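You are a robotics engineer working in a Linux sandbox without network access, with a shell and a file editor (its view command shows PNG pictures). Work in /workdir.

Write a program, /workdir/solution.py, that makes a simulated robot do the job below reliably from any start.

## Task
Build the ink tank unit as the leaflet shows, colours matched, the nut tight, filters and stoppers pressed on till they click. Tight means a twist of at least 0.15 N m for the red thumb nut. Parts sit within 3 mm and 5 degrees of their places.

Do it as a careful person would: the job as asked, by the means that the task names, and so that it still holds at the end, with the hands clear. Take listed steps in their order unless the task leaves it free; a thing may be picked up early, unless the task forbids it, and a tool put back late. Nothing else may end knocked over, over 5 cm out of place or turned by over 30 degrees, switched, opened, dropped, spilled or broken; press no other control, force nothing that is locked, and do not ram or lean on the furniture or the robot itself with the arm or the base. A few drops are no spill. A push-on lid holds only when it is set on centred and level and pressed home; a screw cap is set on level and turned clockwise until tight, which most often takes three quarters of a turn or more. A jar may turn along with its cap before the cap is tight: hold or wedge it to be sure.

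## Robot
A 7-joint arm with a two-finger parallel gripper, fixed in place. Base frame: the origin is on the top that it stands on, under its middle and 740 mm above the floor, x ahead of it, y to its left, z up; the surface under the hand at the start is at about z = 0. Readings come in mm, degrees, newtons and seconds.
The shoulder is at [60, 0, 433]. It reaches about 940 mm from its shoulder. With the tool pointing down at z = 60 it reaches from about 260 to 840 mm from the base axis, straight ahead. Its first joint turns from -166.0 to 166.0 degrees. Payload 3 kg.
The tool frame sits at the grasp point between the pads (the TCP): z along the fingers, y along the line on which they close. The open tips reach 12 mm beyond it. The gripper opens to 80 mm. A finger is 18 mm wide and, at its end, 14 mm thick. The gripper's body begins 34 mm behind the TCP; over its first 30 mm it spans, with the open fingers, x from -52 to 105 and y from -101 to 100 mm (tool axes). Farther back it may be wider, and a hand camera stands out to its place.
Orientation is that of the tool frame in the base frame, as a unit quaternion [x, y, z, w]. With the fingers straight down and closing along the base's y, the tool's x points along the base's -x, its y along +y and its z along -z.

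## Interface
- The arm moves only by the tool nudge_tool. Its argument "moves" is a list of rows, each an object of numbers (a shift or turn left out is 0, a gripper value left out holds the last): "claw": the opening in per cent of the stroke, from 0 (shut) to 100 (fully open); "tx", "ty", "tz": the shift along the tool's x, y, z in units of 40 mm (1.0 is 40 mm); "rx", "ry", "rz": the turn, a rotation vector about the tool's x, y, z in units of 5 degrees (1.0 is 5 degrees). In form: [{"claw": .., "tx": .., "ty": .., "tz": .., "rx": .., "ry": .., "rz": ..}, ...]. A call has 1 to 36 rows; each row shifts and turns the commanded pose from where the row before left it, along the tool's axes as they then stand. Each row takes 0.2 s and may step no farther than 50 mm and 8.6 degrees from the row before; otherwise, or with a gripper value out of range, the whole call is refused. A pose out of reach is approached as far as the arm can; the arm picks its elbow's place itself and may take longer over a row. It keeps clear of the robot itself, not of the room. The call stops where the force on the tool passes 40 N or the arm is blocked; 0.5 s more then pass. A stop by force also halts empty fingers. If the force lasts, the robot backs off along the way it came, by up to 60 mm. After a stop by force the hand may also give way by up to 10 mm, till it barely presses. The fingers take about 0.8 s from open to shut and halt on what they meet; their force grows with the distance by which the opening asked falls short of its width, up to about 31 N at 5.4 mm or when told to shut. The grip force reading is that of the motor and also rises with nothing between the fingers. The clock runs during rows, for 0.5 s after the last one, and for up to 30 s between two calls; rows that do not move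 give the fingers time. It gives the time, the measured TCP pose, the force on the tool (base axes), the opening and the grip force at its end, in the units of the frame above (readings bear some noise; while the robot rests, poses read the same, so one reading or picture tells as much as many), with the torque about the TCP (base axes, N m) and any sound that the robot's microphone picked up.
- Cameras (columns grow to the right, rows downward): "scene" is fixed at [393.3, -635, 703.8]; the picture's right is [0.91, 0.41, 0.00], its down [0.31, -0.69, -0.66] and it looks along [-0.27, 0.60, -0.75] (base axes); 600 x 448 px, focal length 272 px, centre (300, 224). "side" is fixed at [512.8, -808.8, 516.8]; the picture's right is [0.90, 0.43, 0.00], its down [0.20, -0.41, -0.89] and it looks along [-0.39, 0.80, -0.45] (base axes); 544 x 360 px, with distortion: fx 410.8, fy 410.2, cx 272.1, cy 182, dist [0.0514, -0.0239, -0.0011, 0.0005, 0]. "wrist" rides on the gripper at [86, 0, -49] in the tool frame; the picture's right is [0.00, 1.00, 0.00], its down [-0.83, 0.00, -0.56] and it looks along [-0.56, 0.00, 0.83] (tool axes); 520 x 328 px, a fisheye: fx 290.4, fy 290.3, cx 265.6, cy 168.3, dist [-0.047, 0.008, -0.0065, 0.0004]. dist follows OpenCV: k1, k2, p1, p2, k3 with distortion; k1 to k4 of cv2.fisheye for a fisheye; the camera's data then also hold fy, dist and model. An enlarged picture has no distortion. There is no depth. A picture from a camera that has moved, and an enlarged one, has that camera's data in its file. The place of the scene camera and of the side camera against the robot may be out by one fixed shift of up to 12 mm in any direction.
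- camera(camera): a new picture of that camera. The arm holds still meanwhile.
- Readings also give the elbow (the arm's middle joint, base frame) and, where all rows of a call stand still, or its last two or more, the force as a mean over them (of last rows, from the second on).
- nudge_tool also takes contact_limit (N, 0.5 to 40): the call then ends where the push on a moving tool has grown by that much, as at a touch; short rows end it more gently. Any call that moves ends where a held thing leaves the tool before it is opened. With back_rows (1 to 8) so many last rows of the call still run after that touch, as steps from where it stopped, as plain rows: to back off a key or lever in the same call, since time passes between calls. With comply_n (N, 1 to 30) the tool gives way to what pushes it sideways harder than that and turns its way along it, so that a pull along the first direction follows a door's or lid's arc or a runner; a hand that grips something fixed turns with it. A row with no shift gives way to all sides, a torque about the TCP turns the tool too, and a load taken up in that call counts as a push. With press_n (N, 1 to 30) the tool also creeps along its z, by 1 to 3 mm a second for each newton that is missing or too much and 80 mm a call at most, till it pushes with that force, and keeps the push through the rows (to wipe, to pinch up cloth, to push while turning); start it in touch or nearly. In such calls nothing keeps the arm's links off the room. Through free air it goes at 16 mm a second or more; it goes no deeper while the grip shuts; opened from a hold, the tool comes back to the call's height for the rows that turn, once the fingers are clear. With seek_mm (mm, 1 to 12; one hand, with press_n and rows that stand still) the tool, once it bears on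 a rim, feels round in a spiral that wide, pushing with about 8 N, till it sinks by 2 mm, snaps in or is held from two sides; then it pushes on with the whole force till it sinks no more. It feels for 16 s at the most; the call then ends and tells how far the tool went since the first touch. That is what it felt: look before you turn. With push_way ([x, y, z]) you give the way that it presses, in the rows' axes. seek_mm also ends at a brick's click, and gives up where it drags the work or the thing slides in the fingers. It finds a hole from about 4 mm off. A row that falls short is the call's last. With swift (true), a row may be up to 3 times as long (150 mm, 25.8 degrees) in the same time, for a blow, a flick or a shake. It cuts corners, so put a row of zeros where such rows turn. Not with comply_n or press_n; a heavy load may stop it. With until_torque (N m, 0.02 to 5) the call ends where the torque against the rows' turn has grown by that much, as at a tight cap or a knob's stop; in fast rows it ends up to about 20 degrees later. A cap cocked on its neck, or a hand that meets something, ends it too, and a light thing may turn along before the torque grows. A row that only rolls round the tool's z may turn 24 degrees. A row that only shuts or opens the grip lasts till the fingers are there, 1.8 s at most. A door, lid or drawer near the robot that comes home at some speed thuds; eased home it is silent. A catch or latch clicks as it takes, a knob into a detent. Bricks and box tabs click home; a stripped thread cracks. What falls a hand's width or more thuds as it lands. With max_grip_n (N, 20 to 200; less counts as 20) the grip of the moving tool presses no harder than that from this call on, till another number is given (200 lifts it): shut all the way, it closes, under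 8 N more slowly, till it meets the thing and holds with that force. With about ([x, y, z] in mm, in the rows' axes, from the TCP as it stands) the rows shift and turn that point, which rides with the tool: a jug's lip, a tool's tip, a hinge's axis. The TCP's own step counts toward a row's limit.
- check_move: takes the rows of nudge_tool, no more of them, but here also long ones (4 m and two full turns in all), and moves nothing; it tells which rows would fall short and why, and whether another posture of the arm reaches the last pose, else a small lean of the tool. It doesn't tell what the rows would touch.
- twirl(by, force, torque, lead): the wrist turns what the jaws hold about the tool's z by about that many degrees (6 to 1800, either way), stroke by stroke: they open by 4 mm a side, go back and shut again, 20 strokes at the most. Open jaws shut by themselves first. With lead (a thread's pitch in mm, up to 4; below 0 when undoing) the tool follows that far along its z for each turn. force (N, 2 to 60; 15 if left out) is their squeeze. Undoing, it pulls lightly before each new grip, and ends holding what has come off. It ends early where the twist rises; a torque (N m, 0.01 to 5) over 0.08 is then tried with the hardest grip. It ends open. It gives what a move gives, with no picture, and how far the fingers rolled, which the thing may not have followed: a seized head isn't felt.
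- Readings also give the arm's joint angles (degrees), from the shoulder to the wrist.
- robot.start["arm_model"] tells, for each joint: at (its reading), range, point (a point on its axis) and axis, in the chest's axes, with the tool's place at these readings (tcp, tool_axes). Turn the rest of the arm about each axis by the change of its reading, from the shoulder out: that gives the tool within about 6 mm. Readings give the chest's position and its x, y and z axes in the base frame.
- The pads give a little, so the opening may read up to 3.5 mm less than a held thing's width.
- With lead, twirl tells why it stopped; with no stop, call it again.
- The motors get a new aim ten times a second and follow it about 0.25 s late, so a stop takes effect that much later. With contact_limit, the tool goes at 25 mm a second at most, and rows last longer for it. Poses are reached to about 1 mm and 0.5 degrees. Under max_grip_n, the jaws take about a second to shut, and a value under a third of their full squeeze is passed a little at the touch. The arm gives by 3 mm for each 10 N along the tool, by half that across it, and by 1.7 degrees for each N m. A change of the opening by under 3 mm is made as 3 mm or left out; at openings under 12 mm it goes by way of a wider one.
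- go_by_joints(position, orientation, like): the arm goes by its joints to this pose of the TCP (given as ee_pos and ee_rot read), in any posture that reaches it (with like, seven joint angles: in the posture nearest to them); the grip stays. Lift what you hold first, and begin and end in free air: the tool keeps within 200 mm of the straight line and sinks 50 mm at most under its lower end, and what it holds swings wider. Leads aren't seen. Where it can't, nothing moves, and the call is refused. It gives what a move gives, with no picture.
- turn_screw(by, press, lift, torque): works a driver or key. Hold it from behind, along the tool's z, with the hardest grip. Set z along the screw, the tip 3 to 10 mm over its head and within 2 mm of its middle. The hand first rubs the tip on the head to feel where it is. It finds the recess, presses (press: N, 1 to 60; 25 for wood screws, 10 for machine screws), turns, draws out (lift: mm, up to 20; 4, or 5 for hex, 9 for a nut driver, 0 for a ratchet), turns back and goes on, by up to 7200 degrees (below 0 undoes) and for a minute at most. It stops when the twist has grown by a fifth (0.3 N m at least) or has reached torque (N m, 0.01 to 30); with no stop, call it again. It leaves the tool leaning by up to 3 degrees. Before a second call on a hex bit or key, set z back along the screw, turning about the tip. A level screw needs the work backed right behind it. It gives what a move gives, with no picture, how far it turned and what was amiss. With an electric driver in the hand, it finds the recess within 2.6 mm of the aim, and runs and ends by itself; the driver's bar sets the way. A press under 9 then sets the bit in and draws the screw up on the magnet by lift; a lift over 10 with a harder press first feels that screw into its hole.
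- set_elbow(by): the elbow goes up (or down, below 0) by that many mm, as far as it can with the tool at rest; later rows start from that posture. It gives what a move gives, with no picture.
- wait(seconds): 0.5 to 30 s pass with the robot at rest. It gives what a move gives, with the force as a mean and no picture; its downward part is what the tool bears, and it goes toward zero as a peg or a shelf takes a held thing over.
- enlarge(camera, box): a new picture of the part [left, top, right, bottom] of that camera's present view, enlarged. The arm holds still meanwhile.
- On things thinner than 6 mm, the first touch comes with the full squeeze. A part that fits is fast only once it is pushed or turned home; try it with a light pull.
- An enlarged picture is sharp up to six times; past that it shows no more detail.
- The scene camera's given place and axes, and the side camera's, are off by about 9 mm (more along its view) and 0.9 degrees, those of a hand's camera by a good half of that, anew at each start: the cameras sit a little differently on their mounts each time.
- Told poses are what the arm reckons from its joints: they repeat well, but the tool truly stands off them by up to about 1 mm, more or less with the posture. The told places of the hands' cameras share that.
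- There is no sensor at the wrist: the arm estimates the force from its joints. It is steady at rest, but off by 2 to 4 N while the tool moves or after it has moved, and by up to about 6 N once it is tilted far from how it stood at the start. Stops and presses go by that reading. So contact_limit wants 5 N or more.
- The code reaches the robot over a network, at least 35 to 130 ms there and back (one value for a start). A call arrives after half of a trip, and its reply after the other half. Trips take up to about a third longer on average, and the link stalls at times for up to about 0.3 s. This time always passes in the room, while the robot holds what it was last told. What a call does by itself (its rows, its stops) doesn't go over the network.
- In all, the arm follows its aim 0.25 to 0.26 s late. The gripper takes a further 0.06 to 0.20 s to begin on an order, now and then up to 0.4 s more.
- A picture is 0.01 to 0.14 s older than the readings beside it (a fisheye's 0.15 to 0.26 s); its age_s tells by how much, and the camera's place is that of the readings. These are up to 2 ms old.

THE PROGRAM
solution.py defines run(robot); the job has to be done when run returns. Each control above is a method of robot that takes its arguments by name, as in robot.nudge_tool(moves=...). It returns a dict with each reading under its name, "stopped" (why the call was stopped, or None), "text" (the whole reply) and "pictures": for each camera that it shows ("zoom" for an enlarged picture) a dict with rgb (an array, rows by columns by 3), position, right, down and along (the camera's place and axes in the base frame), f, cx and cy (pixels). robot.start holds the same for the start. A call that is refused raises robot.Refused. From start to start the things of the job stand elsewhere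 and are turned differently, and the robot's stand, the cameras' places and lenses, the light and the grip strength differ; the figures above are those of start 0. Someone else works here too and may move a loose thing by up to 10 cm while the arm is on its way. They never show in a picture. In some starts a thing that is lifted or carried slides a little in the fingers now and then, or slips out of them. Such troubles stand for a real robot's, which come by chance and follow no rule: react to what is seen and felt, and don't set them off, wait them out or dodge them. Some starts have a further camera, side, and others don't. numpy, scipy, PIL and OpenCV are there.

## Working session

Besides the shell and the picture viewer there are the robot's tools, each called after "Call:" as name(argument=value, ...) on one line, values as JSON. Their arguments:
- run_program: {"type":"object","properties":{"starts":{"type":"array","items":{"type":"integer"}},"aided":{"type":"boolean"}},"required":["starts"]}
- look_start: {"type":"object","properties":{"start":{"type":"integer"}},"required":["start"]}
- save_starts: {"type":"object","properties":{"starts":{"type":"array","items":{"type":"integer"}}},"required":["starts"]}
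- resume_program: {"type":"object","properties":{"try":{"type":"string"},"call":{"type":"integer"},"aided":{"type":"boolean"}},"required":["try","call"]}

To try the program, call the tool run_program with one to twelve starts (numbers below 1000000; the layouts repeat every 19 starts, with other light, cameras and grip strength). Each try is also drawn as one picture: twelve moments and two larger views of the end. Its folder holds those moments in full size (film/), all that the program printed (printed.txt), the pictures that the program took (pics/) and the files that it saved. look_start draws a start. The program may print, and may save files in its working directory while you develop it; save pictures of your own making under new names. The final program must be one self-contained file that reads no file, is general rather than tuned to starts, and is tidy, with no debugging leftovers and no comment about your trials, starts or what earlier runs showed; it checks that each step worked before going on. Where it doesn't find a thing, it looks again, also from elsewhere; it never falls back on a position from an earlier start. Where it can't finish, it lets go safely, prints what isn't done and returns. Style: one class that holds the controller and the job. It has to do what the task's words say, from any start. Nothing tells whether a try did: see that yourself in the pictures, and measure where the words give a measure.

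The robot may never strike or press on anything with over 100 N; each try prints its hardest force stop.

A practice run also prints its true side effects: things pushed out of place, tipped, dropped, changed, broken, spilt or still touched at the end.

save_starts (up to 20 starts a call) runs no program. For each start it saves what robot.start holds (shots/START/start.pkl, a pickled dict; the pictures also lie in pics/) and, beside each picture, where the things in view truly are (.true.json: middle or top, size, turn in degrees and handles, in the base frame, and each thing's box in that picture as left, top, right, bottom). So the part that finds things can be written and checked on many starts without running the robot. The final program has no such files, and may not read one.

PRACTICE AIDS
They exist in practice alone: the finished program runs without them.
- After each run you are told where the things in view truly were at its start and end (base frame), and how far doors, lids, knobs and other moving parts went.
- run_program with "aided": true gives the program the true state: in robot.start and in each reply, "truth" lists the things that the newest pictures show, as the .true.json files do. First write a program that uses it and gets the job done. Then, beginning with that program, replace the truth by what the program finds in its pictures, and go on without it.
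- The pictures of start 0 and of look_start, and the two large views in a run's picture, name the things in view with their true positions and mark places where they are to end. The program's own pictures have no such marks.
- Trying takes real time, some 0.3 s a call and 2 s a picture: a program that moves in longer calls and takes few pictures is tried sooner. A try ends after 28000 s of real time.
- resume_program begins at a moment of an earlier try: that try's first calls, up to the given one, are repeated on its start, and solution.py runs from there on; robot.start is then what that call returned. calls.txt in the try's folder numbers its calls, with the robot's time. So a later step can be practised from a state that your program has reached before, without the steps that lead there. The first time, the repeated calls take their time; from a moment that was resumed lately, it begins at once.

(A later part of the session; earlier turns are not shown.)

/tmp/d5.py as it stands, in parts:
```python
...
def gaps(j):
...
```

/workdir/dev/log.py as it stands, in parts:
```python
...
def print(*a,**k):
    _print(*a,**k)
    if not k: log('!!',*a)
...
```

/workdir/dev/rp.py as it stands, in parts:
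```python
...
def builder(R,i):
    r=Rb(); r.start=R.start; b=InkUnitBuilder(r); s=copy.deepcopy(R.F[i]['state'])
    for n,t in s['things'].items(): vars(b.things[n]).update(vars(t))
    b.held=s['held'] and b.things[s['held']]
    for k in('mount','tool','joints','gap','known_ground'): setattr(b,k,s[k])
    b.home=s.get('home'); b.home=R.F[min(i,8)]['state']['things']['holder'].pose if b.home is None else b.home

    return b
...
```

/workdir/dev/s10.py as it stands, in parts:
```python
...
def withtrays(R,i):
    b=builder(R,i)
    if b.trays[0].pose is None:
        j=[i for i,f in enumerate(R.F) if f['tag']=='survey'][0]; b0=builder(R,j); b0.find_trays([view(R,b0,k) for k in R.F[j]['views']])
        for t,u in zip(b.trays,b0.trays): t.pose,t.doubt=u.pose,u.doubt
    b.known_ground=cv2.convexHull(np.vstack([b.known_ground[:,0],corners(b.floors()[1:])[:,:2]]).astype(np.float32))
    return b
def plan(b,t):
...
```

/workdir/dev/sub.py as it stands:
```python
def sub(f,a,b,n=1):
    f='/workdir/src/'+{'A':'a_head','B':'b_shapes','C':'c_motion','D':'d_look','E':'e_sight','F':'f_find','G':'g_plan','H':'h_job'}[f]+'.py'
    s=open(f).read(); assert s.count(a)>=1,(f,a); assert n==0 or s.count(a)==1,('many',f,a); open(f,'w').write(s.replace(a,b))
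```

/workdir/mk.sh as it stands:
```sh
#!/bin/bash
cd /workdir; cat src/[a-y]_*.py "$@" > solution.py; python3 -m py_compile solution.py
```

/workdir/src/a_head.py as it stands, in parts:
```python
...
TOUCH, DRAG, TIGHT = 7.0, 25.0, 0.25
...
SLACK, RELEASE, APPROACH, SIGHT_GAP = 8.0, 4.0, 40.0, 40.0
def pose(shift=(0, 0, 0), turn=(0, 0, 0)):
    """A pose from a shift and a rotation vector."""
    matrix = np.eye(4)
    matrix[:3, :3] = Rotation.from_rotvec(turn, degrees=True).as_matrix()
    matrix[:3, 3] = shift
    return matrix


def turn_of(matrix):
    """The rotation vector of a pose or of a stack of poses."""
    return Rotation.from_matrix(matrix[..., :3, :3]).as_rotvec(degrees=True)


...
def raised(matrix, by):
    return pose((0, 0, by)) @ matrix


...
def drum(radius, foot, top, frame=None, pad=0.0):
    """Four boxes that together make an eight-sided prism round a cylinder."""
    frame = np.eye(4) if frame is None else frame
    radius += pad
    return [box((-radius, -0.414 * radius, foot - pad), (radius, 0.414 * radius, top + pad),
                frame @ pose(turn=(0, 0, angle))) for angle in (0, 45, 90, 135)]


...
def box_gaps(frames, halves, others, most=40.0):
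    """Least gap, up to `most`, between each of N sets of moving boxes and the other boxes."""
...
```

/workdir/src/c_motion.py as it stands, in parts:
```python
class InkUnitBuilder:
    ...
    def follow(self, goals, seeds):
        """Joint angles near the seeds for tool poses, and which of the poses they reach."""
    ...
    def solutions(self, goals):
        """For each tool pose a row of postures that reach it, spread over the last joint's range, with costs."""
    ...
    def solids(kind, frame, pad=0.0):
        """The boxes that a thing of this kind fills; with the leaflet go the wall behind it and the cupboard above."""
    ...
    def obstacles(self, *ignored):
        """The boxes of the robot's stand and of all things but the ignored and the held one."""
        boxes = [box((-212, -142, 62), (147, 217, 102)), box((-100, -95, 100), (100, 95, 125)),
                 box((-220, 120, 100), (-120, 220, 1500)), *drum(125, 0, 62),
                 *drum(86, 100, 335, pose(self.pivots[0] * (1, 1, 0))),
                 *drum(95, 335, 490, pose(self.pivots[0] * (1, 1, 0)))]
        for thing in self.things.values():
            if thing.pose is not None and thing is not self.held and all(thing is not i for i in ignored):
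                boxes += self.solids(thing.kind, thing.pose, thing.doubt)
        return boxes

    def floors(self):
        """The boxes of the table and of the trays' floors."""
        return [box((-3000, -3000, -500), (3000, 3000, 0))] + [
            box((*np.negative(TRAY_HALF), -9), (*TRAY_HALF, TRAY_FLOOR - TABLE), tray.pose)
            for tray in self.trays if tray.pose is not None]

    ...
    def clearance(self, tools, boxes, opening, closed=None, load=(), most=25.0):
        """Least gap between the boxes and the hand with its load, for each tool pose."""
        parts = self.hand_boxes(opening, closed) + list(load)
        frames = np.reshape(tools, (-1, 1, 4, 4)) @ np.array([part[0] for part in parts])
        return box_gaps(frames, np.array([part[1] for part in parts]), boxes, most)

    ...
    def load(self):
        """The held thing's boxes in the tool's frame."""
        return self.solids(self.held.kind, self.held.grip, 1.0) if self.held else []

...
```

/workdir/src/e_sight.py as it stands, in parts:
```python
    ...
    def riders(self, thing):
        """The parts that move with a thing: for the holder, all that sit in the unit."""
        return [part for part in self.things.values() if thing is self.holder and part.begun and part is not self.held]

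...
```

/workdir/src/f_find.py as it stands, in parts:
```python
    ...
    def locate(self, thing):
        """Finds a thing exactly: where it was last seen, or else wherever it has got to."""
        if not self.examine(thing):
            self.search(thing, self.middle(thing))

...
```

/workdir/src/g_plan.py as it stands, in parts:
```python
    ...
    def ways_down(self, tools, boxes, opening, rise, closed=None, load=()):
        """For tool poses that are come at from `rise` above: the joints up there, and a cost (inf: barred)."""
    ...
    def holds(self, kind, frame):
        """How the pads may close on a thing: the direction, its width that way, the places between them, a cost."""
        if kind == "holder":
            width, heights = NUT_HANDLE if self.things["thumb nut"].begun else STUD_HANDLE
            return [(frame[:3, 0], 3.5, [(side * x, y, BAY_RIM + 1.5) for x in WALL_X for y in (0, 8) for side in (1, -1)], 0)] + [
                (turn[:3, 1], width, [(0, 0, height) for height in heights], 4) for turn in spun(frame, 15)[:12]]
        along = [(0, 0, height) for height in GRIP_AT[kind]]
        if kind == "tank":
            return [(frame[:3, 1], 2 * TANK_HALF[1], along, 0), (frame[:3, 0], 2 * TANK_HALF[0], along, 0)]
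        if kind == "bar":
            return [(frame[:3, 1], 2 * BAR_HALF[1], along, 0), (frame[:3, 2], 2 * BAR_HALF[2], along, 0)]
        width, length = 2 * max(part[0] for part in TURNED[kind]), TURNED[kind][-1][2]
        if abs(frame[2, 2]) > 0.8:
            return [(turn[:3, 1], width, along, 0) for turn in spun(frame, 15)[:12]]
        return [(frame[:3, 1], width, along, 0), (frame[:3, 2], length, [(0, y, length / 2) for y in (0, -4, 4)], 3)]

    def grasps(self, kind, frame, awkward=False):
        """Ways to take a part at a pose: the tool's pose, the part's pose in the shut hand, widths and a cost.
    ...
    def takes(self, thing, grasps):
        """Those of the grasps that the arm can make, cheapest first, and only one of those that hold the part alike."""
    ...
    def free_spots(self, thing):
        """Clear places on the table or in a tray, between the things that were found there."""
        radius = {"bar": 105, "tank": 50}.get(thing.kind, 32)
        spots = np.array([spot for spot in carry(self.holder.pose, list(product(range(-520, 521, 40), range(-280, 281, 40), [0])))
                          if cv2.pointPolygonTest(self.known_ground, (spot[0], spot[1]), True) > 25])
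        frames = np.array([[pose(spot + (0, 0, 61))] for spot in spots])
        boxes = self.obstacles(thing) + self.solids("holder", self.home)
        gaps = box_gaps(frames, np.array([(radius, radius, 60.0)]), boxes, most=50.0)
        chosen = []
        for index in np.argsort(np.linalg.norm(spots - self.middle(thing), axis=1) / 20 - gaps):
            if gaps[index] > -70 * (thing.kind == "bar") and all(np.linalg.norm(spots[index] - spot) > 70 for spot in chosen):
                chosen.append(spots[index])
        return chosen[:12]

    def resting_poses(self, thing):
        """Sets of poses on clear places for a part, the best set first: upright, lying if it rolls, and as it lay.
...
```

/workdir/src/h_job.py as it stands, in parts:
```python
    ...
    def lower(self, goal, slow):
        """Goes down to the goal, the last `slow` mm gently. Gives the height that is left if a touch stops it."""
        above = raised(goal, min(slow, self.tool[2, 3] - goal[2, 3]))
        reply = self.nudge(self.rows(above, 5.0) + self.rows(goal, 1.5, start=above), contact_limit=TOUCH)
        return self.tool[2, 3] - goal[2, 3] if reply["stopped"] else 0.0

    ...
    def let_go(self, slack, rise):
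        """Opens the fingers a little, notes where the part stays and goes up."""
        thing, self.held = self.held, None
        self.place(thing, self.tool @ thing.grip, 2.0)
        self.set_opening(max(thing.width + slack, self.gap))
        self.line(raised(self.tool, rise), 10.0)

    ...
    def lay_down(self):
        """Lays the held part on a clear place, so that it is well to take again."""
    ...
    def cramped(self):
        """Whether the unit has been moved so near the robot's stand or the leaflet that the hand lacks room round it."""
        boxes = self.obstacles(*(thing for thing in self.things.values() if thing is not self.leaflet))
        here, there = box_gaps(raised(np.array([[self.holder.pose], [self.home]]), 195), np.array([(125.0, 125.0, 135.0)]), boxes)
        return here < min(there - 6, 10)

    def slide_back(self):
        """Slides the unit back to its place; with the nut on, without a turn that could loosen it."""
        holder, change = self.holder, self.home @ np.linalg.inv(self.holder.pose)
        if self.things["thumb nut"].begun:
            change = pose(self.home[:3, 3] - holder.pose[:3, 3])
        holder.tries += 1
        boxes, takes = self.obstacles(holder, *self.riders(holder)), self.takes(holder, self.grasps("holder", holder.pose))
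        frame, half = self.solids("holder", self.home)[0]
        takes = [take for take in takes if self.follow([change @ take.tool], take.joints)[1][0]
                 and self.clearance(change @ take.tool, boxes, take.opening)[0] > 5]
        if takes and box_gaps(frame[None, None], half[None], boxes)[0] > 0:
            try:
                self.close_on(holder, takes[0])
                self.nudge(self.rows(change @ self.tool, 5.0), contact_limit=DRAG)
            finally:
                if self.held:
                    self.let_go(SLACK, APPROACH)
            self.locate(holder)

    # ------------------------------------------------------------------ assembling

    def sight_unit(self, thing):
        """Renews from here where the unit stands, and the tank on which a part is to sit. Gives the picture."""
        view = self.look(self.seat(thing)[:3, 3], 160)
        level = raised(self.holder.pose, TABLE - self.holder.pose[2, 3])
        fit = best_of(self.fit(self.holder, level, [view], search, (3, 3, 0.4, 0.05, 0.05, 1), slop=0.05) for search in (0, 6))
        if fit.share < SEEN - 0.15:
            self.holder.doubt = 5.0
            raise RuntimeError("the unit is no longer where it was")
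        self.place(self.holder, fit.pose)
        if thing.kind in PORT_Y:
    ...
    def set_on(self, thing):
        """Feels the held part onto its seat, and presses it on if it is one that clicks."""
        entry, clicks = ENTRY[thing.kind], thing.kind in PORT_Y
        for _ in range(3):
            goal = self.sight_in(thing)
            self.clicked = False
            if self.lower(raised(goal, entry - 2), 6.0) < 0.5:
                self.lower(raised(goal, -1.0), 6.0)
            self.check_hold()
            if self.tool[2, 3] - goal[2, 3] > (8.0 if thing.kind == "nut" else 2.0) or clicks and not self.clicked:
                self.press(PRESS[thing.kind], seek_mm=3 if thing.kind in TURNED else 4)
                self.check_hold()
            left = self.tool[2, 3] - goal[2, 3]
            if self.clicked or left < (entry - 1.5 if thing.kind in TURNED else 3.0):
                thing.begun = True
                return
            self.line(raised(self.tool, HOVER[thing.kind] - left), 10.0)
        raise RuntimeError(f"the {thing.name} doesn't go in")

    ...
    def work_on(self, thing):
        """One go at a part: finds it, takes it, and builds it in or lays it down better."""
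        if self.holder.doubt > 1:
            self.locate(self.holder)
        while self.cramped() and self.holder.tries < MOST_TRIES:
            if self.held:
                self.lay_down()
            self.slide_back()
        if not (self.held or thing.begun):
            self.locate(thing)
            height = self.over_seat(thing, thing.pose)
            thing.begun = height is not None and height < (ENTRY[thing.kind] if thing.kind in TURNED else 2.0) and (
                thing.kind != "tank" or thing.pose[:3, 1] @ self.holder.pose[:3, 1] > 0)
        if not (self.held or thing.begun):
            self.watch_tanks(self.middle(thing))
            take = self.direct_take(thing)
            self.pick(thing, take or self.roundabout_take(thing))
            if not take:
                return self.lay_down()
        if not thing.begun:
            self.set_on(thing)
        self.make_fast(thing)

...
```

```bash
cd /workdir; cat > /tmp/d9.py <<'E'
import sys,time; sys.path.insert(0,'/workdir/dev')
exec(open('/tmp/d5.py').read().split('acc=')[0])
Q=load('032_start2'); b=builder(Q,6); h=b.holder; print(b.limits)
G=[g for g in b.grasps('holder',h.pose) if g.width<4]
own=b.solids('holder',h.pose); del own[1]; boxes=b.obstacles(h)
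for g in G:
    if g.tool[0,2]>-0.2: continue
    j,c=b.ways_down(g.tool[None],boxes,g.opening,APPROACH,closed=g.width)
    J,C=b.solutions(g.tool[None]); k=C[0].argmin()
    print(g.tool[:3,3],'z',g.tool[:3,2].round(2),'x',g.tool[:3,0].round(1),'own %.0f'%b.clearance(g.tool,own,g.opening)[0],'stand %.0f'%min(b.clearance(raised(g.tool,z),stand,g.opening)[0] for z in(0,20,40)),'all %.0f'%b.clearance(g.tool,boxes,g.opening)[0],'floor %.0f'%b.clearance(g.tool,b.floors(),g.opening)[0],'cost %.1f'%c[0],'ik %.1f'%C[0,k],J[0,k].round() if C[0,k]<np.inf else '')
E
python3 /tmp/d9.py | awk 'NR<140' | grep -v "^\[1[67][0-9].[0-9]  *-\?[0-9]*.[0-9].*own -" | cut -c1-170
```

```text
[[-164.  164.]
 [ -99.   99.]
 [-164.  164.]
 [   6.  174.]
 [-164.  164.]
 [ -33.  179.]
 [-209.  119.]]
[167.  -12.9  37.9] z [-0.6  0.  -0.8] x [-0.8  0.   0.6] own 0 stand -39 all -39 floor 23 cost inf ik 2.4 [ 27.  39. -10. 164.  54.  23. -39.]
[167.3 -12.9  37.7] z [-0.7  0.  -0.7] x [-0.7  0.   0.7] own 4 stand -29 all -29 floor 23 cost inf ik 2.0 [ 15.  39.  -7. 164.  28.  25. -21.]
[167.5 -12.9  37.5] z [-0.7  0.  -0.7] x [-0.7  0.   0.7] own 7 stand -22 all -22 floor 23 cost inf ik 1.7 [ -1.  38.  -2. 162.   3.  27.  -3.]
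[167.6 -12.9  37.3] z [-0.8  0.  -0.6] x [-0.6  0.   0.8] own 10 stand -15 all -15 floor 19 cost inf ik 1.5 [ -0.  40.  -2. 160.   3.  33.  -3.]
[172.6  96.8  37.9] z [-0.6  0.  -0.8] x [-0.8  0.   0.6] own 0 stand 8 all 8 floor 23 cost 4.0 ik 2.1 [ 31.  35.   3. 162.  55.  24. -21.]
[172.9  96.8  37.7] z [-0.7  0.  -0.7] x [-0.7  0.   0.7] own 4 stand 10 all 14 floor 23 cost 3.3 ik 1.8 [ 28.  37.   2. 159.  45.  31. -15.]
[173.1  96.8  37.5] z [-0.7  0.  -0.7] x [-0.7  0.   0.7] own 7 stand 10 all 16 floor 23 cost 3.0 ik 1.6 [ 21.  38.   4. 158.  35.  33.  -9.]
[173.2  96.7  37.3] z [-0.8  0.  -0.6] x [-0.6  0.   0.8] own 10 stand 11 all 17 floor 19 cost 2.8 ik 1.5 [ 14.  39.   7. 156.  25.  36.  -3.]
[174.5 -13.3  38.2] z [-0.5  0.  -0.9] x [-0.9  0.   0.5] own 1 stand -46 all -46 floor 24 cost inf ik 2.9 [ 19.  39.  -1. 165.  76.  11. -57.]
[175.  -13.3  37.9] z [-0.6  0.  -0.8] x [-0.8  0.   0.6] own 8 stand -31 all -31 floor 23 cost inf ik 2.3 [ 21.  38.  -8. 165.  46.  21. -33.]
[175.3 -13.3  37.7] z [-0.7  0.  -0.7] x [-0.7  0.   0.7] own 12 stand -21 all -21 floor 23 cost inf ik 1.9 [ -1.  37.  -2. 164.   3.  23.  -3.]
[175.4 -13.3  37.5] z [-0.7  0.  -0.7] x [-0.7  0.   0.7] own 13 stand -14 all -14 floor 23 cost inf ik 1.7 [ -1.  38.  -2. 161.   3.  29.  -3.]
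[175.6 -13.3  37.3] z [-0.8  0.  -0.6] x [-0.6  0.   0.8] own 13 stand -7 all -7 floor 19 cost inf ik 1.5 [ -0.  39.  -2. 158.   3.  34.  -3.]
[180.1  96.4  38.2] z [-0.5  0.  -0.9] x [-0.9  0.   0.5] own 1 stand 1 all 1 floor 24 cost 8.7 ik 2.6 [ 28.  35.  11. 163.  72.  12. -33.]
[180.6  96.4  37.9] z [-0.6  0.  -0.8] x [-0.8  0.   0.6] own 8 stand 13 all 13 floor 23 cost 3.8 ik 2.0 [ 33.  35.   1. 161.  55.  26. -21.]
[180.9  96.4  37.7] z [-0.7  0.  -0.7] x [-0.7  0.   0.7] own 12 stand 18 all 17 floor 23 cost 3.2 ik 1.7 [ 20.  37.   6. 159.  35.  29.  -9.]
[181.   96.3  37.5] z [-0.7  0.  -0.7] x [-0.7  0.   0.7] own 13 stand 18 all 17 floor 23 cost 2.9 ik 1.6 [ 22.  38.   3. 157.  34.  35.  -9.]
[181.2  96.3  37.3] z [-0.8  0.  -0.6] x [-0.6  0.   0.8] own 13 stand 19 all 17 floor 19 cost 2.7 ik 1.4 [ 15.  39.   6. 155.  25.  37.  -3.]
[180.   96.4  38.3] z [-0.4  0.  -0.9] x [ 0.9 -0.  -0.4] own -0 stand 1 all 1 floor 24 cost 8.0 ik 2.8 [  -9.   41.    8.  163.  -73.    5. -105.]
[164.8 -57.4  37.9] z [-0.6  0.  -0.8] x [-0.8  0.   0.6] own 0 stand -28 all -28 floor 17 cost inf ik 2.4 [-31.  37.   0. 164. -52.  22.  27.]
[165.  -57.4  37.7] z [-0.7  0.  -0.7] x [-0.7  0.   0.7] own 4 stand -21 all -21 floor 17 cost inf ik 2.0 [-23.  37.  -1. 163. -34.  26.  15.]
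[165.2 -57.4  37.5] z [-0.7  0.  -0.7] x [-0.7  0.   0.7] own 7 stand -16 all -16 floor 17 cost inf ik 1.7 [-12.  38.  -5. 161. -16.  28.   3.]
[165.3 -57.5  37.3] z [-0.8  0.  -0.6] x [-0.6  0.   0.8] own 10 stand -11 all -11 floor 13 cost inf ik 1.5 [-13.  40.  -4. 159. -15.  34.   3.]
[174.9 141.3  37.9] z [-0.6  0.  -0.8] x [-0.8  0.   0.6] own 0 stand 13 all -26 floor 23 cost inf ik 1.9 [ 35.  35.   6. 159.  56.  27. -15.]
[175.2 141.3  37.7] z [-0.7  0.  -0.7] x [-0.7  0.   0.7] own 4 stand 13 all -26 floor 23 cost inf ik 1.7 [ 29.  36.   7. 157.  45.  32.  -9.]
[175.3 141.3  37.5] z [-0.7  0.  -0.7] x [-0.7  0.   0.7] own 7 stand 13 all -26 floor 23 cost inf ik 1.6 [ 21.  38.  10. 155.  35.  34.  -3.]
[175.5 141.3  37.3] z [-0.8  0.  -0.6] x [-0.6  0.   0.8] own 10 stand 13 all -26 floor 19 cost inf ik 1.5 [ 22.  39.   8. 153.  34.  39.  -3.]
[172.3 -57.8  38.2] z [-0.5  0.  -0.9] x [-0.9  0.   0.5] own 1 stand -36 all -36 floor 18 cost inf ik 2.9 [ 13.  40.  -5. 165.  72.   9. -63.]
[172.7 -57.8  37.9] z [-0.6  0.  -0.8] x [-0.8  0.   0.6] own 8 stand -22 all -22 floor 17 cost inf ik 2.2 [-34.  36.   3. 163. -52.  24.  27.]
[173.  -57.8  37.7] z [-0.7  0.  -0.7] x [-0.7  0.   0.7] own 12 stand -15 all -15 floor 17 cost inf ik 1.9 [-17.  37.  -3. 162. -25.  25.   9.]
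[173.2 -57.9  37.5] z [-0.7  0.  -0.7] x [-0.7  0.   0.7] own 13 stand -10 all -10 floor 17 cost inf ik 1.6 [-12.  38.  -4. 160. -16.  30.   3.]
[173.3 -57.9  37.3] z [-0.8  0.  -0.6] x [-0.6  0.   0.8] own 13 stand -5 all -5 floor 13 cost inf ik 1.5 [-13.  39.  -3. 157. -15.  35.   3.]
[181.7 141.   38.5] z [-0.2  0.  -1. ] x [-1.   0.   0.2] own -8 stand -7 all -17 floor 25 cost inf ik 4.7 [ 43.  42. -14. 168. -45. -24.  75.]
[182.4 140.9  38.2] z [-0.5  0.  -0.9] x [-0.9  0.   0.5] own 1 stand 13 all -22 floor 24 cost inf ik 2.4 [ 44.  34.   5. 160.  76.  19. -27.]
[182.9 140.9  37.9] z [-0.6  0.  -0.8] x [-0.8  0.   0.6] own 8 stand 21 all -23 floor 23 cost inf ik 1.9 [ 37.  35.   4. 158.  55.  28. -15.]
[183.2 140.9  37.7] z [-0.7  0.  -0.7] x [-0.7  0.   0.7] own 12 stand 21 all -22 floor 23 cost inf ik 1.6 [ 30.  36.   5. 156.  44.  33.  -9.]
[183.3 140.9  37.5] z [-0.7  0.  -0.7] x [-0.7  0.   0.7] own 13 stand 21 all -22 floor 23 cost inf ik 1.5 [ 22.  38.   9. 154.  34.  35.  -3.]
[183.5 140.9  37.3] z [-0.8  0.  -0.6] x [-0.6  0.   0.8] own 13 stand 21 all -20 floor 19 cost inf ik 1.4 [ 22.  39.   7. 152.  33.  40.  -3.]
[182.3 140.9  38.3] z [-0.4  0.  -0.9] x [ 0.9 -0.  -0.4] own -0 stand 3 all -22 floor 24 cost inf ik 2.5 [  -4.   42.   14.  162.  -63.    5. -105.]
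[181.7 141.   38.5] z [-0.2  0.  -1. ] x [ 1.  -0.  -0.2] own -8 stand -9 all -17 floor 25 cost inf ik 3.5 [  -7.   44.   17.  157. -117.   11.  -51.]
```

```bash
cd /workdir; cat > /tmp/p.py <<'E'
import sys; sys.path.insert(0,'/workdir/dev')
from sub import sub
sub('C','*drum(86, 100, 335,','*drum(90, 100, 335,')
s=open('/workdir/src/h_job.py').read()
a=s.index('    def slide_back(self):'); z=s.index('    # ------------------------------------------------------------------ assembling')
s=s[:a]+'''    def slide_back(self):
        """Slides the unit towards its place, as far as one grasp allows. Tells whether there was a way to.

        With the nut on, it isn't turned, as that could loosen the nut.
        """
        holder, start = self.holder, self.holder.pose[:3, 3]
        turn = turn_of(self.home @ np.linalg.inv(holder.pose)) * (not self.things["thumb nut"].begun)
        steps = np.array([pose(start + share * (self.home[:3, 3] - start), share * turn) @ pose(-start)
                          for share in np.linspace(0.1, 1, 10)])
        boxes, (plate, half) = self.obstacles(holder, *self.riders(holder)), self.solids("holder", holder.pose)[0]
        free, plans = box_gaps((steps @ plate)[:, None], half[None], boxes) > -4, []
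        for take in self.takes(holder, self.grasps("holder", holder.pose))[:40]:
            tools = steps @ take.tool
            clear = free & (self.clearance(tools, boxes, take.opening) > 2) & self.follow(tools, take.joints)[1]
            count = np.argmin(np.append(clear, False))
            if count > 1:
                plans.append((take.cost - count / 2, take, steps[count - 1]))
        if plans:
            _, take, change = min(plans, key=lambda plan: plan[0])
            holder.tries += 1
            try:
                self.close_on(holder, take)
                self.nudge(self.rows(change @ self.tool, 5.0), contact_limit=DRAG)
            finally:
                if self.held:
                    self.let_go(SLACK, APPROACH)
            self.locate(holder)
        return bool(plans)

'''+s[z:]
open('/workdir/src/h_job.py','w').write(s)
sub('H','''                self.lay_down()
            self.slide_back()
''','''                self.lay_down()
            if not self.slide_back():
                break
''')
sub('H','''        """Goes down to the goal, the last `slow` mm gently. Gives the height that is left if a touch stops it."""''','''        """Goes down to the goal, the last `slow` mm gently. Gives the height that is left if it doesn't get there."""''')
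sub('H','''        return self.tool[2, 3] - goal[2, 3] if reply["stopped"] else 0.0''','''        left = self.tool[2, 3] - goal[2, 3]
        return left if reply["stopped"] or left > 2 else 0.0''')
sub('G','for y in (0, 8) for side','for y in (6, 13) for side')
sub('G','radius = {"bar": 105, "tank": 50}','radius = {"bar": 105, "tank": 42}')
sub('G','''                chosen.append(spots[index])
        return chosen[:12]''','''                chosen.append(spots[index])
        if not chosen:
            raise RuntimeError(f"I find no clear place for the {thing.name}")
        return chosen[:12]''')
E
python3 /tmp/p.py; ./mk.sh dev/log.py; cat > /tmp/d10.py <<'E'
import sys,time; sys.path.insert(0,'/workdir/dev')
exec(open('/workdir/dev/s10.py').read().split('def plan')[0])
class Stop(Exception): pass
for run in ('028_start6','028_start2','028_start0','024_start3'):
    R=load(run)
    idx=[i for i,f in enumerate(R.F) if f['fn']=='take']
    b=withtrays(R,idx[0]); H0=b.holder.pose.copy(); b.home=H0
    print(run,H0[:3,3])
    def close_on(t,take): b.take=take
    def nudge(rows,**k): pass
    def rows(goal,step): b.goal=goal
    b.close_on=close_on; b.nudge=nudge; b.rows=rows; b.locate=lambda t:None
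    for dist in (50,75,100):
        row=[]
        for ang in (-160,-135,-110,-90,-70,-45,-20):
            b.holder.pose=H0@pose(pose(turn=(0,0,ang))[:3,0]*dist,(0,0,np.random.uniform(-8,8))); s=''
            t0=time.time()
            for k in range(3):
                if not b.cramped(): s+='ok'; break
                if not b.slide_back(): s+='FAIL'; break
                ch=b.goal@np.linalg.inv(b.tool); old=b.holder.pose; b.holder.pose=ch@old
                s+='w%.0f c%.0f p%.0f d%.0f '%(b.take.width,b.take.cost,np.degrees(np.arccos(-b.take.tool[2,2])),np.linalg.norm(b.holder.pose[:2,3]-old[:2,3]))
            row.append(s)
        print(dist,row,'%.1fs'%(time.time()-t0))
E
python3 /tmp/d10.py
```

```text
028_start6 [266.5  50.3  -0.4]
50 ['w4 c5 p28 d50 ok', 'w4 c4 p38 d50 ok', 'w4 c4 p44 d50 ok', 'w4 c5 p44 d50 ok', 'w4 c4 p44 d50 ok', 'w4 c4 p44 d50 ok', 'w4 c4 p38 d50 ok'] 0.6s
75 ['FAIL', 'w4 c5 p38 d75 ok', 'w4 c5 p48 d67 w4 c4 p38 d7 ok', 'w4 c5 p52 d60 w4 c4 p38 d15 ok', 'w4 c5 p48 d67 w4 c4 p38 d7 ok', 'w4 c5 p44 d75 ok', 'w4 c4 p38 d75 ok'] 0.5s
100 ['FAIL', 'FAIL', 'w6 c9 p52 d100 ok', 'w4 c6 p38 d50 w4 c5 p44 d50 ok', 'w4 c6 p48 d100 ok', 'w4 c5 p44 d100 ok', 'FAIL'] 0.5s
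028_start2 [265.1  49.7  -0.1]
50 ['w4 c4 p38 d50 ok', 'w4 c4 p44 d50 ok', 'w4 c4 p48 d50 ok', 'w4 c5 p48 d50 ok', 'w4 c4 p44 d50 ok', 'w4 c4 p44 d50 ok', 'w4 c4 p38 d50 ok'] 0.5s
75 ['FAIL', 'w4 c5 p48 d75 ok', 'w4 c5 p52 d75 ok', 'w4 c5 p52 d75 ok', 'w4 c5 p52 d75 ok', 'w4 c5 p48 d75 ok', 'w4 c4 p38 d75 ok'] 0.5s
100 ['FAIL', 'FAIL', 'w6 c9 p52 d100 ok', 'FAIL', 'w4 c7 p52 d100 ok', 'w4 c5 p48 d100 ok', 'FAIL'] 0.6s
028_start0 [266.   50.5  -0.2]
50 ['w6 c8 p44 d50 ok', 'w6 c8 p48 d50 ok', 'w6 c9 p52 d50 ok', 'w4 c6 p38 d25 w6 c9 p48 d25 ok', 'w4 c6 p28 d25 w6 c9 p48 d25 ok', 'w4 c5 p28 d25 w6 c8 p48 d25 ok', 'w6 c8 p48 d50 ok'] 0.6s
75 ['FAIL', 'w6 c9 p48 d75 ok', 'w6 c9 p52 d75 ok', 'w6 c9 p52 d75 ok', 'w4 c6 p38 d45 w6 c9 p48 d30 ok', 'w4 c5 p38 d22 w4 c5 p28 d26 w6 c8 p48 d26 ', 'w4 c5 p26 d37 w6 c8 p48 d37 ok'] 1.1s
100 ['FAIL', 'FAIL', 'w6 c9 p52 d100 ok', 'w4 c7 p38 d40 w4 c6 p38 d30 w6 c9 p48 d30 ', 'w4 c6 p48 d50 w4 c6 p28 d25 w6 c9 p48 d25 ', 'w4 c6 p38 d60 w4 c5 p28 d16 w6 c8 p48 d24 ', 'FAIL'] 0.5s
024_start3 [265.8 150.   -0.5]
50 ['w4 c5 p28 d50 ok', 'w4 c4 p44 d50 ok', 'w4 c4 p38 d50 ok', 'w4 c4 p38 d50 ok', 'w4 c5 p38 d50 ok', 'w4 c4 p38 d50 ok', 'w4 c4 p38 d50 ok'] 0.6s
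75 ['FAIL', 'w4 c5 p28 d75 ok', 'w4 c6 p28 d75 ok', 'w4 c5 p38 d75 ok', 'w4 c5 p38 d75 ok', 'w4 c5 p38 d75 ok', 'w4 c4 p38 d75 ok'] 0.6s
100 ['FAIL', 'FAIL', 'w4 c5 p38 d90 w4 c4 p38 d10 ok', 'w4 c6 p38 d100 ok', 'w4 c5 p44 d100 ok', 'w4 c5 p44 d100 ok', 'FAIL'] 0.5s
```

```bash
cd /workdir; cat > /tmp/p.py <<'E'
import sys; sys.path.insert(0,'/workdir/dev')
from sub import sub
sub('H','np.linspace(0.1, 1, 10)','np.linspace(0, 1, 11)')
sub('H','''        free, plans = box_gaps((steps @ plate)[:, None], half[None], boxes) > -4, []
''','''        gaps, plans = box_gaps((steps @ plate)[:, None], half[None], boxes), []
''')
sub('H','''clear = free & (self.clearance(tools, boxes, take.opening) > 2) & self.follow(tools, take.joints)[1]
            count = np.argmin(np.append(clear, False))
            if count > 1:''','''clear = (gaps > min(gaps[0], 0) - 4) & (self.clearance(tools, boxes, take.opening) > 1)
            count = np.argmin(np.append(clear & self.follow(tools, take.joints)[1], False))
            if count > 1:''')
E
python3 /tmp/p.py; ./mk.sh dev/log.py; sed -i 's/for dist in (50,75,100):/for dist,yaw in product((100,),(-25,-12,-6,0,6,12,25)):/; s/np.random.uniform(-8,8)/yaw/; s/(-160,-135,-110,-90,-70,-45,-20)/(-120,-105,-90,-75,-60)/; s/print(dist,row/print(yaw,row/' /tmp/d10.py; python3 /tmp/d10.py
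```

```text
028_start6 [266.5  50.3  -0.4]
-25 ['w4 c6 p28 d60 w4 c4 p44 d40 ok', 'w4 c7 p28 d70 w4 c4 p44 d30 ok', 'w4 c7 p28 d70 w4 c4 p44 d30 ok', 'w4 c7 p28 d80 w4 c4 p44 d20 ok', 'w4 c7 p28 d80 w4 c4 p44 d20 ok'] 1.0s
-12 ['w6 c9 p52 d100 ok', 'w6 c10 p52 d100 ok', 'w4 c6 p38 d50 w4 c5 p44 d50 ok', 'w4 c6 p38 d50 w4 c5 p44 d50 ok', 'w4 c7 p48 d100 ok'] 0.4s
-6 ['w4 c8 p26 d90 w4 c4 p38 d10 ok', 'w6 c10 p52 d100 ok', 'w4 c6 p38 d50 w4 c5 p44 d50 ok', 'w4 c7 p52 d90 w4 c4 p38 d10 ok', 'w4 c6 p48 d100 ok'] 0.4s
0 ['w4 c7 p52 d100 ok', 'w4 c8 p26 d80 w4 c4 p38 d20 ok', 'w4 c6 p38 d60 w4 c4 p44 d40 ok', 'w4 c7 p48 d100 ok', 'w4 c6 p48 d100 ok'] 0.5s
6 ['w4 c6 p52 d100 ok', 'w4 c7 p52 d80 w4 c4 p38 d20 ok', 'w4 c7 p52 d90 w4 c4 p38 d10 ok', 'w4 c6 p52 d100 ok', 'w4 c5 p52 d80 w4 c4 p38 d20 ok'] 1.0s
12 ['w4 c6 p52 d100 ok', 'w4 c6 p52 d100 ok', 'w4 c6 p52 d100 ok', 'w4 c6 p52 d100 ok', 'w4 c5 p48 d90 w4 c4 p38 d10 ok'] 1.0s
25 ['w4 c5 p44 d100 ok', 'w4 c6 p52 d100 ok', 'w4 c6 p52 d100 ok', 'w4 c6 p52 d100 ok', 'w4 c5 p44 d100 ok'] 0.4s
028_start2 [265.1  49.7  -0.1]
-25 ['w6 c9 p52 d100 ok', 'w4 c6 p38 d90 w4 c4 p38 d10 ok', 'w4 c6 p38 d90 w4 c4 p38 d10 ok', 'w4 c6 p38 d90 w4 c4 p38 d10 ok', 'w4 c6 p38 d90 w4 c4 p38 d10 ok'] 1.0s
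-12 ['w6 c9 p52 d100 ok', 'w6 c10 p52 d100 ok', 'w4 c6 p38 d90 w4 c4 p38 d10 ok', 'w4 c6 p38 d90 w4 c4 p38 d10 ok', 'w4 c7 p48 d100 ok'] 0.4s
-6 ['w4 c8 p26 d90 w4 c4 p38 d10 ok', 'w6 c10 p52 d100 ok', 'w4 c6 p38 d90 w4 c4 p38 d10 ok', 'w4 c6 p44 d80 w4 c4 p44 d20 ok', 'w4 c6 p48 d100 ok'] 0.4s
0 ['w4 c5 p52 d90 w4 c4 p38 d10 ok', 'w4 c9 p26 d90 w4 c4 p38 d10 ok', 'w4 c6 p38 d90 w4 c4 p38 d10 ok', 'w4 c7 p52 d100 ok', 'w4 c5 p52 d90 w4 c4 p38 d10 ok'] 1.0s
6 ['w4 c5 p52 d100 ok', 'w4 c7 p52 d100 ok', 'w4 c7 p52 d100 ok', 'w4 c6 p48 d100 ok', 'w4 c5 p52 d100 ok'] 0.4s
12 ['w4 c5 p52 d100 ok', 'w4 c6 p52 d100 ok', 'w4 c6 p52 d100 ok', 'w4 c6 p52 d100 ok', 'w4 c5 p52 d100 ok'] 0.3s
25 ['w4 c5 p48 d100 ok', 'w4 c5 p52 d100 ok', 'w4 c5 p52 d100 ok', 'w4 c5 p52 d100 ok', 'w4 c5 p52 d100 ok'] 0.4s
028_start0 [266.   50.5  -0.2]
-25 ['w6 c9 p52 d100 ok', 'w4 c7 p28 d60 w6 c9 p52 d40 ok', 'w4 c7 p28 d60 w6 c9 p52 d40 ok', 'w4 c7 p28 d60 w6 c9 p52 d40 ok', 'w4 c6 p38 d10 w6 c10 p52 d90 ok'] 0.8s
-12 ['w6 c9 p52 d100 ok', 'w6 c10 p52 d100 ok', 'w4 c7 p28 d70 w4 c7 p26 d24 w6 c8 p44 d6 ', 'w4 c5 p44 d30 w4 c6 p28 d42 w4 c7 p26 d22 ', 'w4 c7 p44 d50 w6 c9 p52 d50 ok'] 0.8s
-6 ['w6 c9 p52 d100 ok', 'w6 c10 p52 d100 ok', 'w4 c6 p38 d50 w4 c6 p28 d25 w4 c7 p26 d20 ', 'w4 c6 p44 d30 w4 c6 p28 d42 w4 c7 p26 d22 ', 'w4 c6 p44 d60 w4 c7 p26 d32 w6 c8 p44 d8 '] 1.4s
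0 ['w6 c9 p52 d100 ok', 'w6 c10 p52 d100 ok', 'w4 c6 p38 d50 w4 c6 p28 d25 w4 c7 p26 d20 ', 'w4 c7 p48 d40 w4 c6 p28 d36 w4 c6 p26 d17 ', 'w4 c6 p38 d70 w4 c7 p26 d24 ok'] 0.9s
6 ['w6 c9 p52 d100 ok', 'w4 c9 p26 d90 w6 c8 p44 d10 ok', 'w4 c9 p26 d80 w4 c6 p26 d14 ok', 'w4 c6 p44 d60 w4 c5 p28 d20 w4 c6 p26 d14 ', 'w4 c6 p38 d70 w4 c6 p26 d24 ok'] 0.9s
12 ['w6 c9 p52 d100 ok', 'w6 c10 p52 d100 ok', 'w4 c9 p26 d80 w4 c6 p26 d14 ok', 'w4 c6 p44 d60 w4 c7 p26 d32 w6 c8 p44 d8 ', 'w4 c6 p38 d70 w4 c6 p26 d24 ok'] 0.8s
25 ['w6 c9 p48 d100 ok', 'w4 c6 p38 d40 w4 c7 p28 d42 w6 c8 p48 d18 ', 'w4 c7 p38 d50 w4 c7 p28 d30 w4 c7 p26 d14 ', 'w4 c7 p38 d50 w4 c6 p28 d25 w4 c6 p26 d17 ', 'w4 c6 p38 d70 w4 c6 p26 d24 ok'] 0.8s
024_start3 [265.8 150.   -0.5]
-25 ['w4 c5 p44 d100 ok', 'w4 c5 p44 d100 ok', 'w4 c5 p44 d100 ok', 'w4 c5 p44 d100 ok', 'w4 c5 p44 d100 ok'] 0.5s
-12 ['w4 c5 p38 d90 w4 c4 p38 d10 ok', 'w4 c6 p44 d70 w4 c4 p38 d30 ok', 'w4 c5 p44 d100 ok', 'w4 c5 p44 d100 ok', 'w4 c5 p44 d100 ok'] 0.5s
-6 ['w4 c5 p38 d90 w4 c4 p38 d10 ok', 'w4 c5 p38 d90 w4 c4 p38 d10 ok', 'w4 c5 p38 d100 ok', 'w4 c5 p44 d100 ok', 'w4 c5 p44 d100 ok'] 0.5s
0 ['w4 c5 p38 d90 w4 c4 p38 d10 ok', 'w4 c5 p38 d90 w4 c4 p38 d10 ok', 'w4 c6 p38 d100 ok', 'w4 c5 p44 d100 ok', 'w4 c5 p44 d100 ok'] 0.5s
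6 ['w4 c5 p38 d90 w4 c4 p38 d10 ok', 'w4 c5 p38 d90 w4 c4 p38 d10 ok', 'w4 c6 p38 d90 w4 c4 p38 d10 ok', 'w4 c5 p44 d100 ok', 'w4 c5 p44 d100 ok'] 0.5s
12 ['w4 c4 p38 d90 w4 c4 p38 d10 ok', 'w4 c5 p38 d90 w4 c4 p38 d10 ok', 'w4 c5 p38 d90 w4 c4 p38 d10 ok', 'w4 c5 p38 d100 ok', 'w4 c5 p44 d100 ok'] 0.5s
25 ['w4 c4 p38 d90 w4 c4 p38 d10 ok', 'w4 c4 p38 d90 w4 c4 p38 d10 ok', 'w4 c5 p38 d90 w4 c4 p38 d10 ok', 'w4 c5 p44 d70 w4 c4 p38 d30 ok', 'w4 c5 p38 d80 w4 c4 p38 d20 ok'] 1.2s
```

```bash
cd /workdir; python3 dev/mkx.py 028_start2 62
```

```text
(no output)
```

Call:
resume_program(try="028_start2", call=124, aided=true)

```text
start 2: the program ran to its end; ended at 1131 s after 514 calls; force stops 1, the hardest at 78 N; side effects: none; picture: runs/033_start2/film.png
truly, at the start (base frame, mm): ink tank holder middle [266.0, 50.0, 53.0], turned -90.0 degrees; cyan ink tank middle [269.0, 240.0, 48.0], turned -90.0 degrees; magenta ink tank middle [405.0, 140.0, 42.0], turned 98.0 degrees; yellow ink tank middle [195.0, 240.0, 48.0], turned -90.0 degrees; black ink tank middle [416.0, 239.0, 48.0], turned -43.0 degrees; clamp bar middle [286.0, 360.0, 19.0], turned 0.0 degrees; cyan stopper middle [214.0, -397.0, 8.0], turned -165.0 degrees; cyan air filter middle [364.0, -244.0, 15.0], turned -136.0 degrees; magenta stopper middle [21.0, -161.0, 8.0], turned 16.0 degrees; magenta air filter middle [285.0, -231.0, 15.0], turned 62.0 degrees; yellow stopper middle [229.0, -326.0, 14.0], turned -11.0 degrees; yellow air filter middle [361.0, 17.0, 9.0], turned 10.0 degrees; black stopper middle [174.0, -173.0, 14.0], turned -16.0 degrees; black air filter middle [419.0, -232.0, 15.0], turned 64.0 degrees; red thumb nut middle [363.0, -299.0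, 14.0], turned 19.0 degrees; ink fittings tray middle [303.0, -235.0, 8.0], turned -89.0 degrees
truly, at the end (base frame, mm): ink tank holder middle [239.0, 69.0, 53.0], turned -89.0 degrees; cyan ink tank middle [238.0, 147.0, 52.0], turned -89.0 degrees; magenta ink tank middle [238.0, 101.0, 52.0], turned -90.0 degrees; yellow ink tank middle [123.0, 273.0, 27.0], turned 180.0 degrees; black ink tank middle [356.0, 271.0, 48.0], turned 0.0 degrees; clamp bar middle [286.0, 360.0, 19.0], turned 0.0 degrees; cyan stopper middle [214.0, -397.0, 8.0], turned -165.0 degrees; cyan air filter middle [364.0, -244.0, 15.0], turned -136.0 degrees; magenta stopper middle [21.0, -161.0, 8.0], turned 16.0 degrees; magenta air filter middle [285.0, -231.0, 15.0], turned 62.0 degrees; yellow stopper middle [229.0, -326.0, 14.0], turned -11.0 degrees; yellow air filter middle [374.0, 14.0, 8.0], turned -70.0 degrees; black stopper middle [174.0, -173.0, 14.0], turned -16.0 degrees; black air filter middle [419.0, -232.0, 15.0], turned 64.0 degrees; red thumb nut middle [363.0, -299.0, 14.0], turned 19.0 degrees; ink tank tray middle [306.0, 340.0, 7.0], turned -90.0 degrees
Trouble with the black tank: the force on the tool passed its limit at 78 N (the readings are from after the stop).
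Trouble with the black tank: the holder is no longer where it was.
Trouble with the black tank: the holder is no longer where it was.
Trouble with the black tank: the holder is no longer where it was.
Trouble with the black tank: the holder is no longer where it was.
Trouble with the black tank: the held thing left the tool.
Trouble with the black tank: the unit is no longer where it was.
Trouble with the black tank: I don't find the holder.
Not done: black tank, thumb nut, cyan filter, magenta filter, yellow filter, black filter, cyan stopper, magenta stopper, yellow stopper, black stopper, clamp bar.
```

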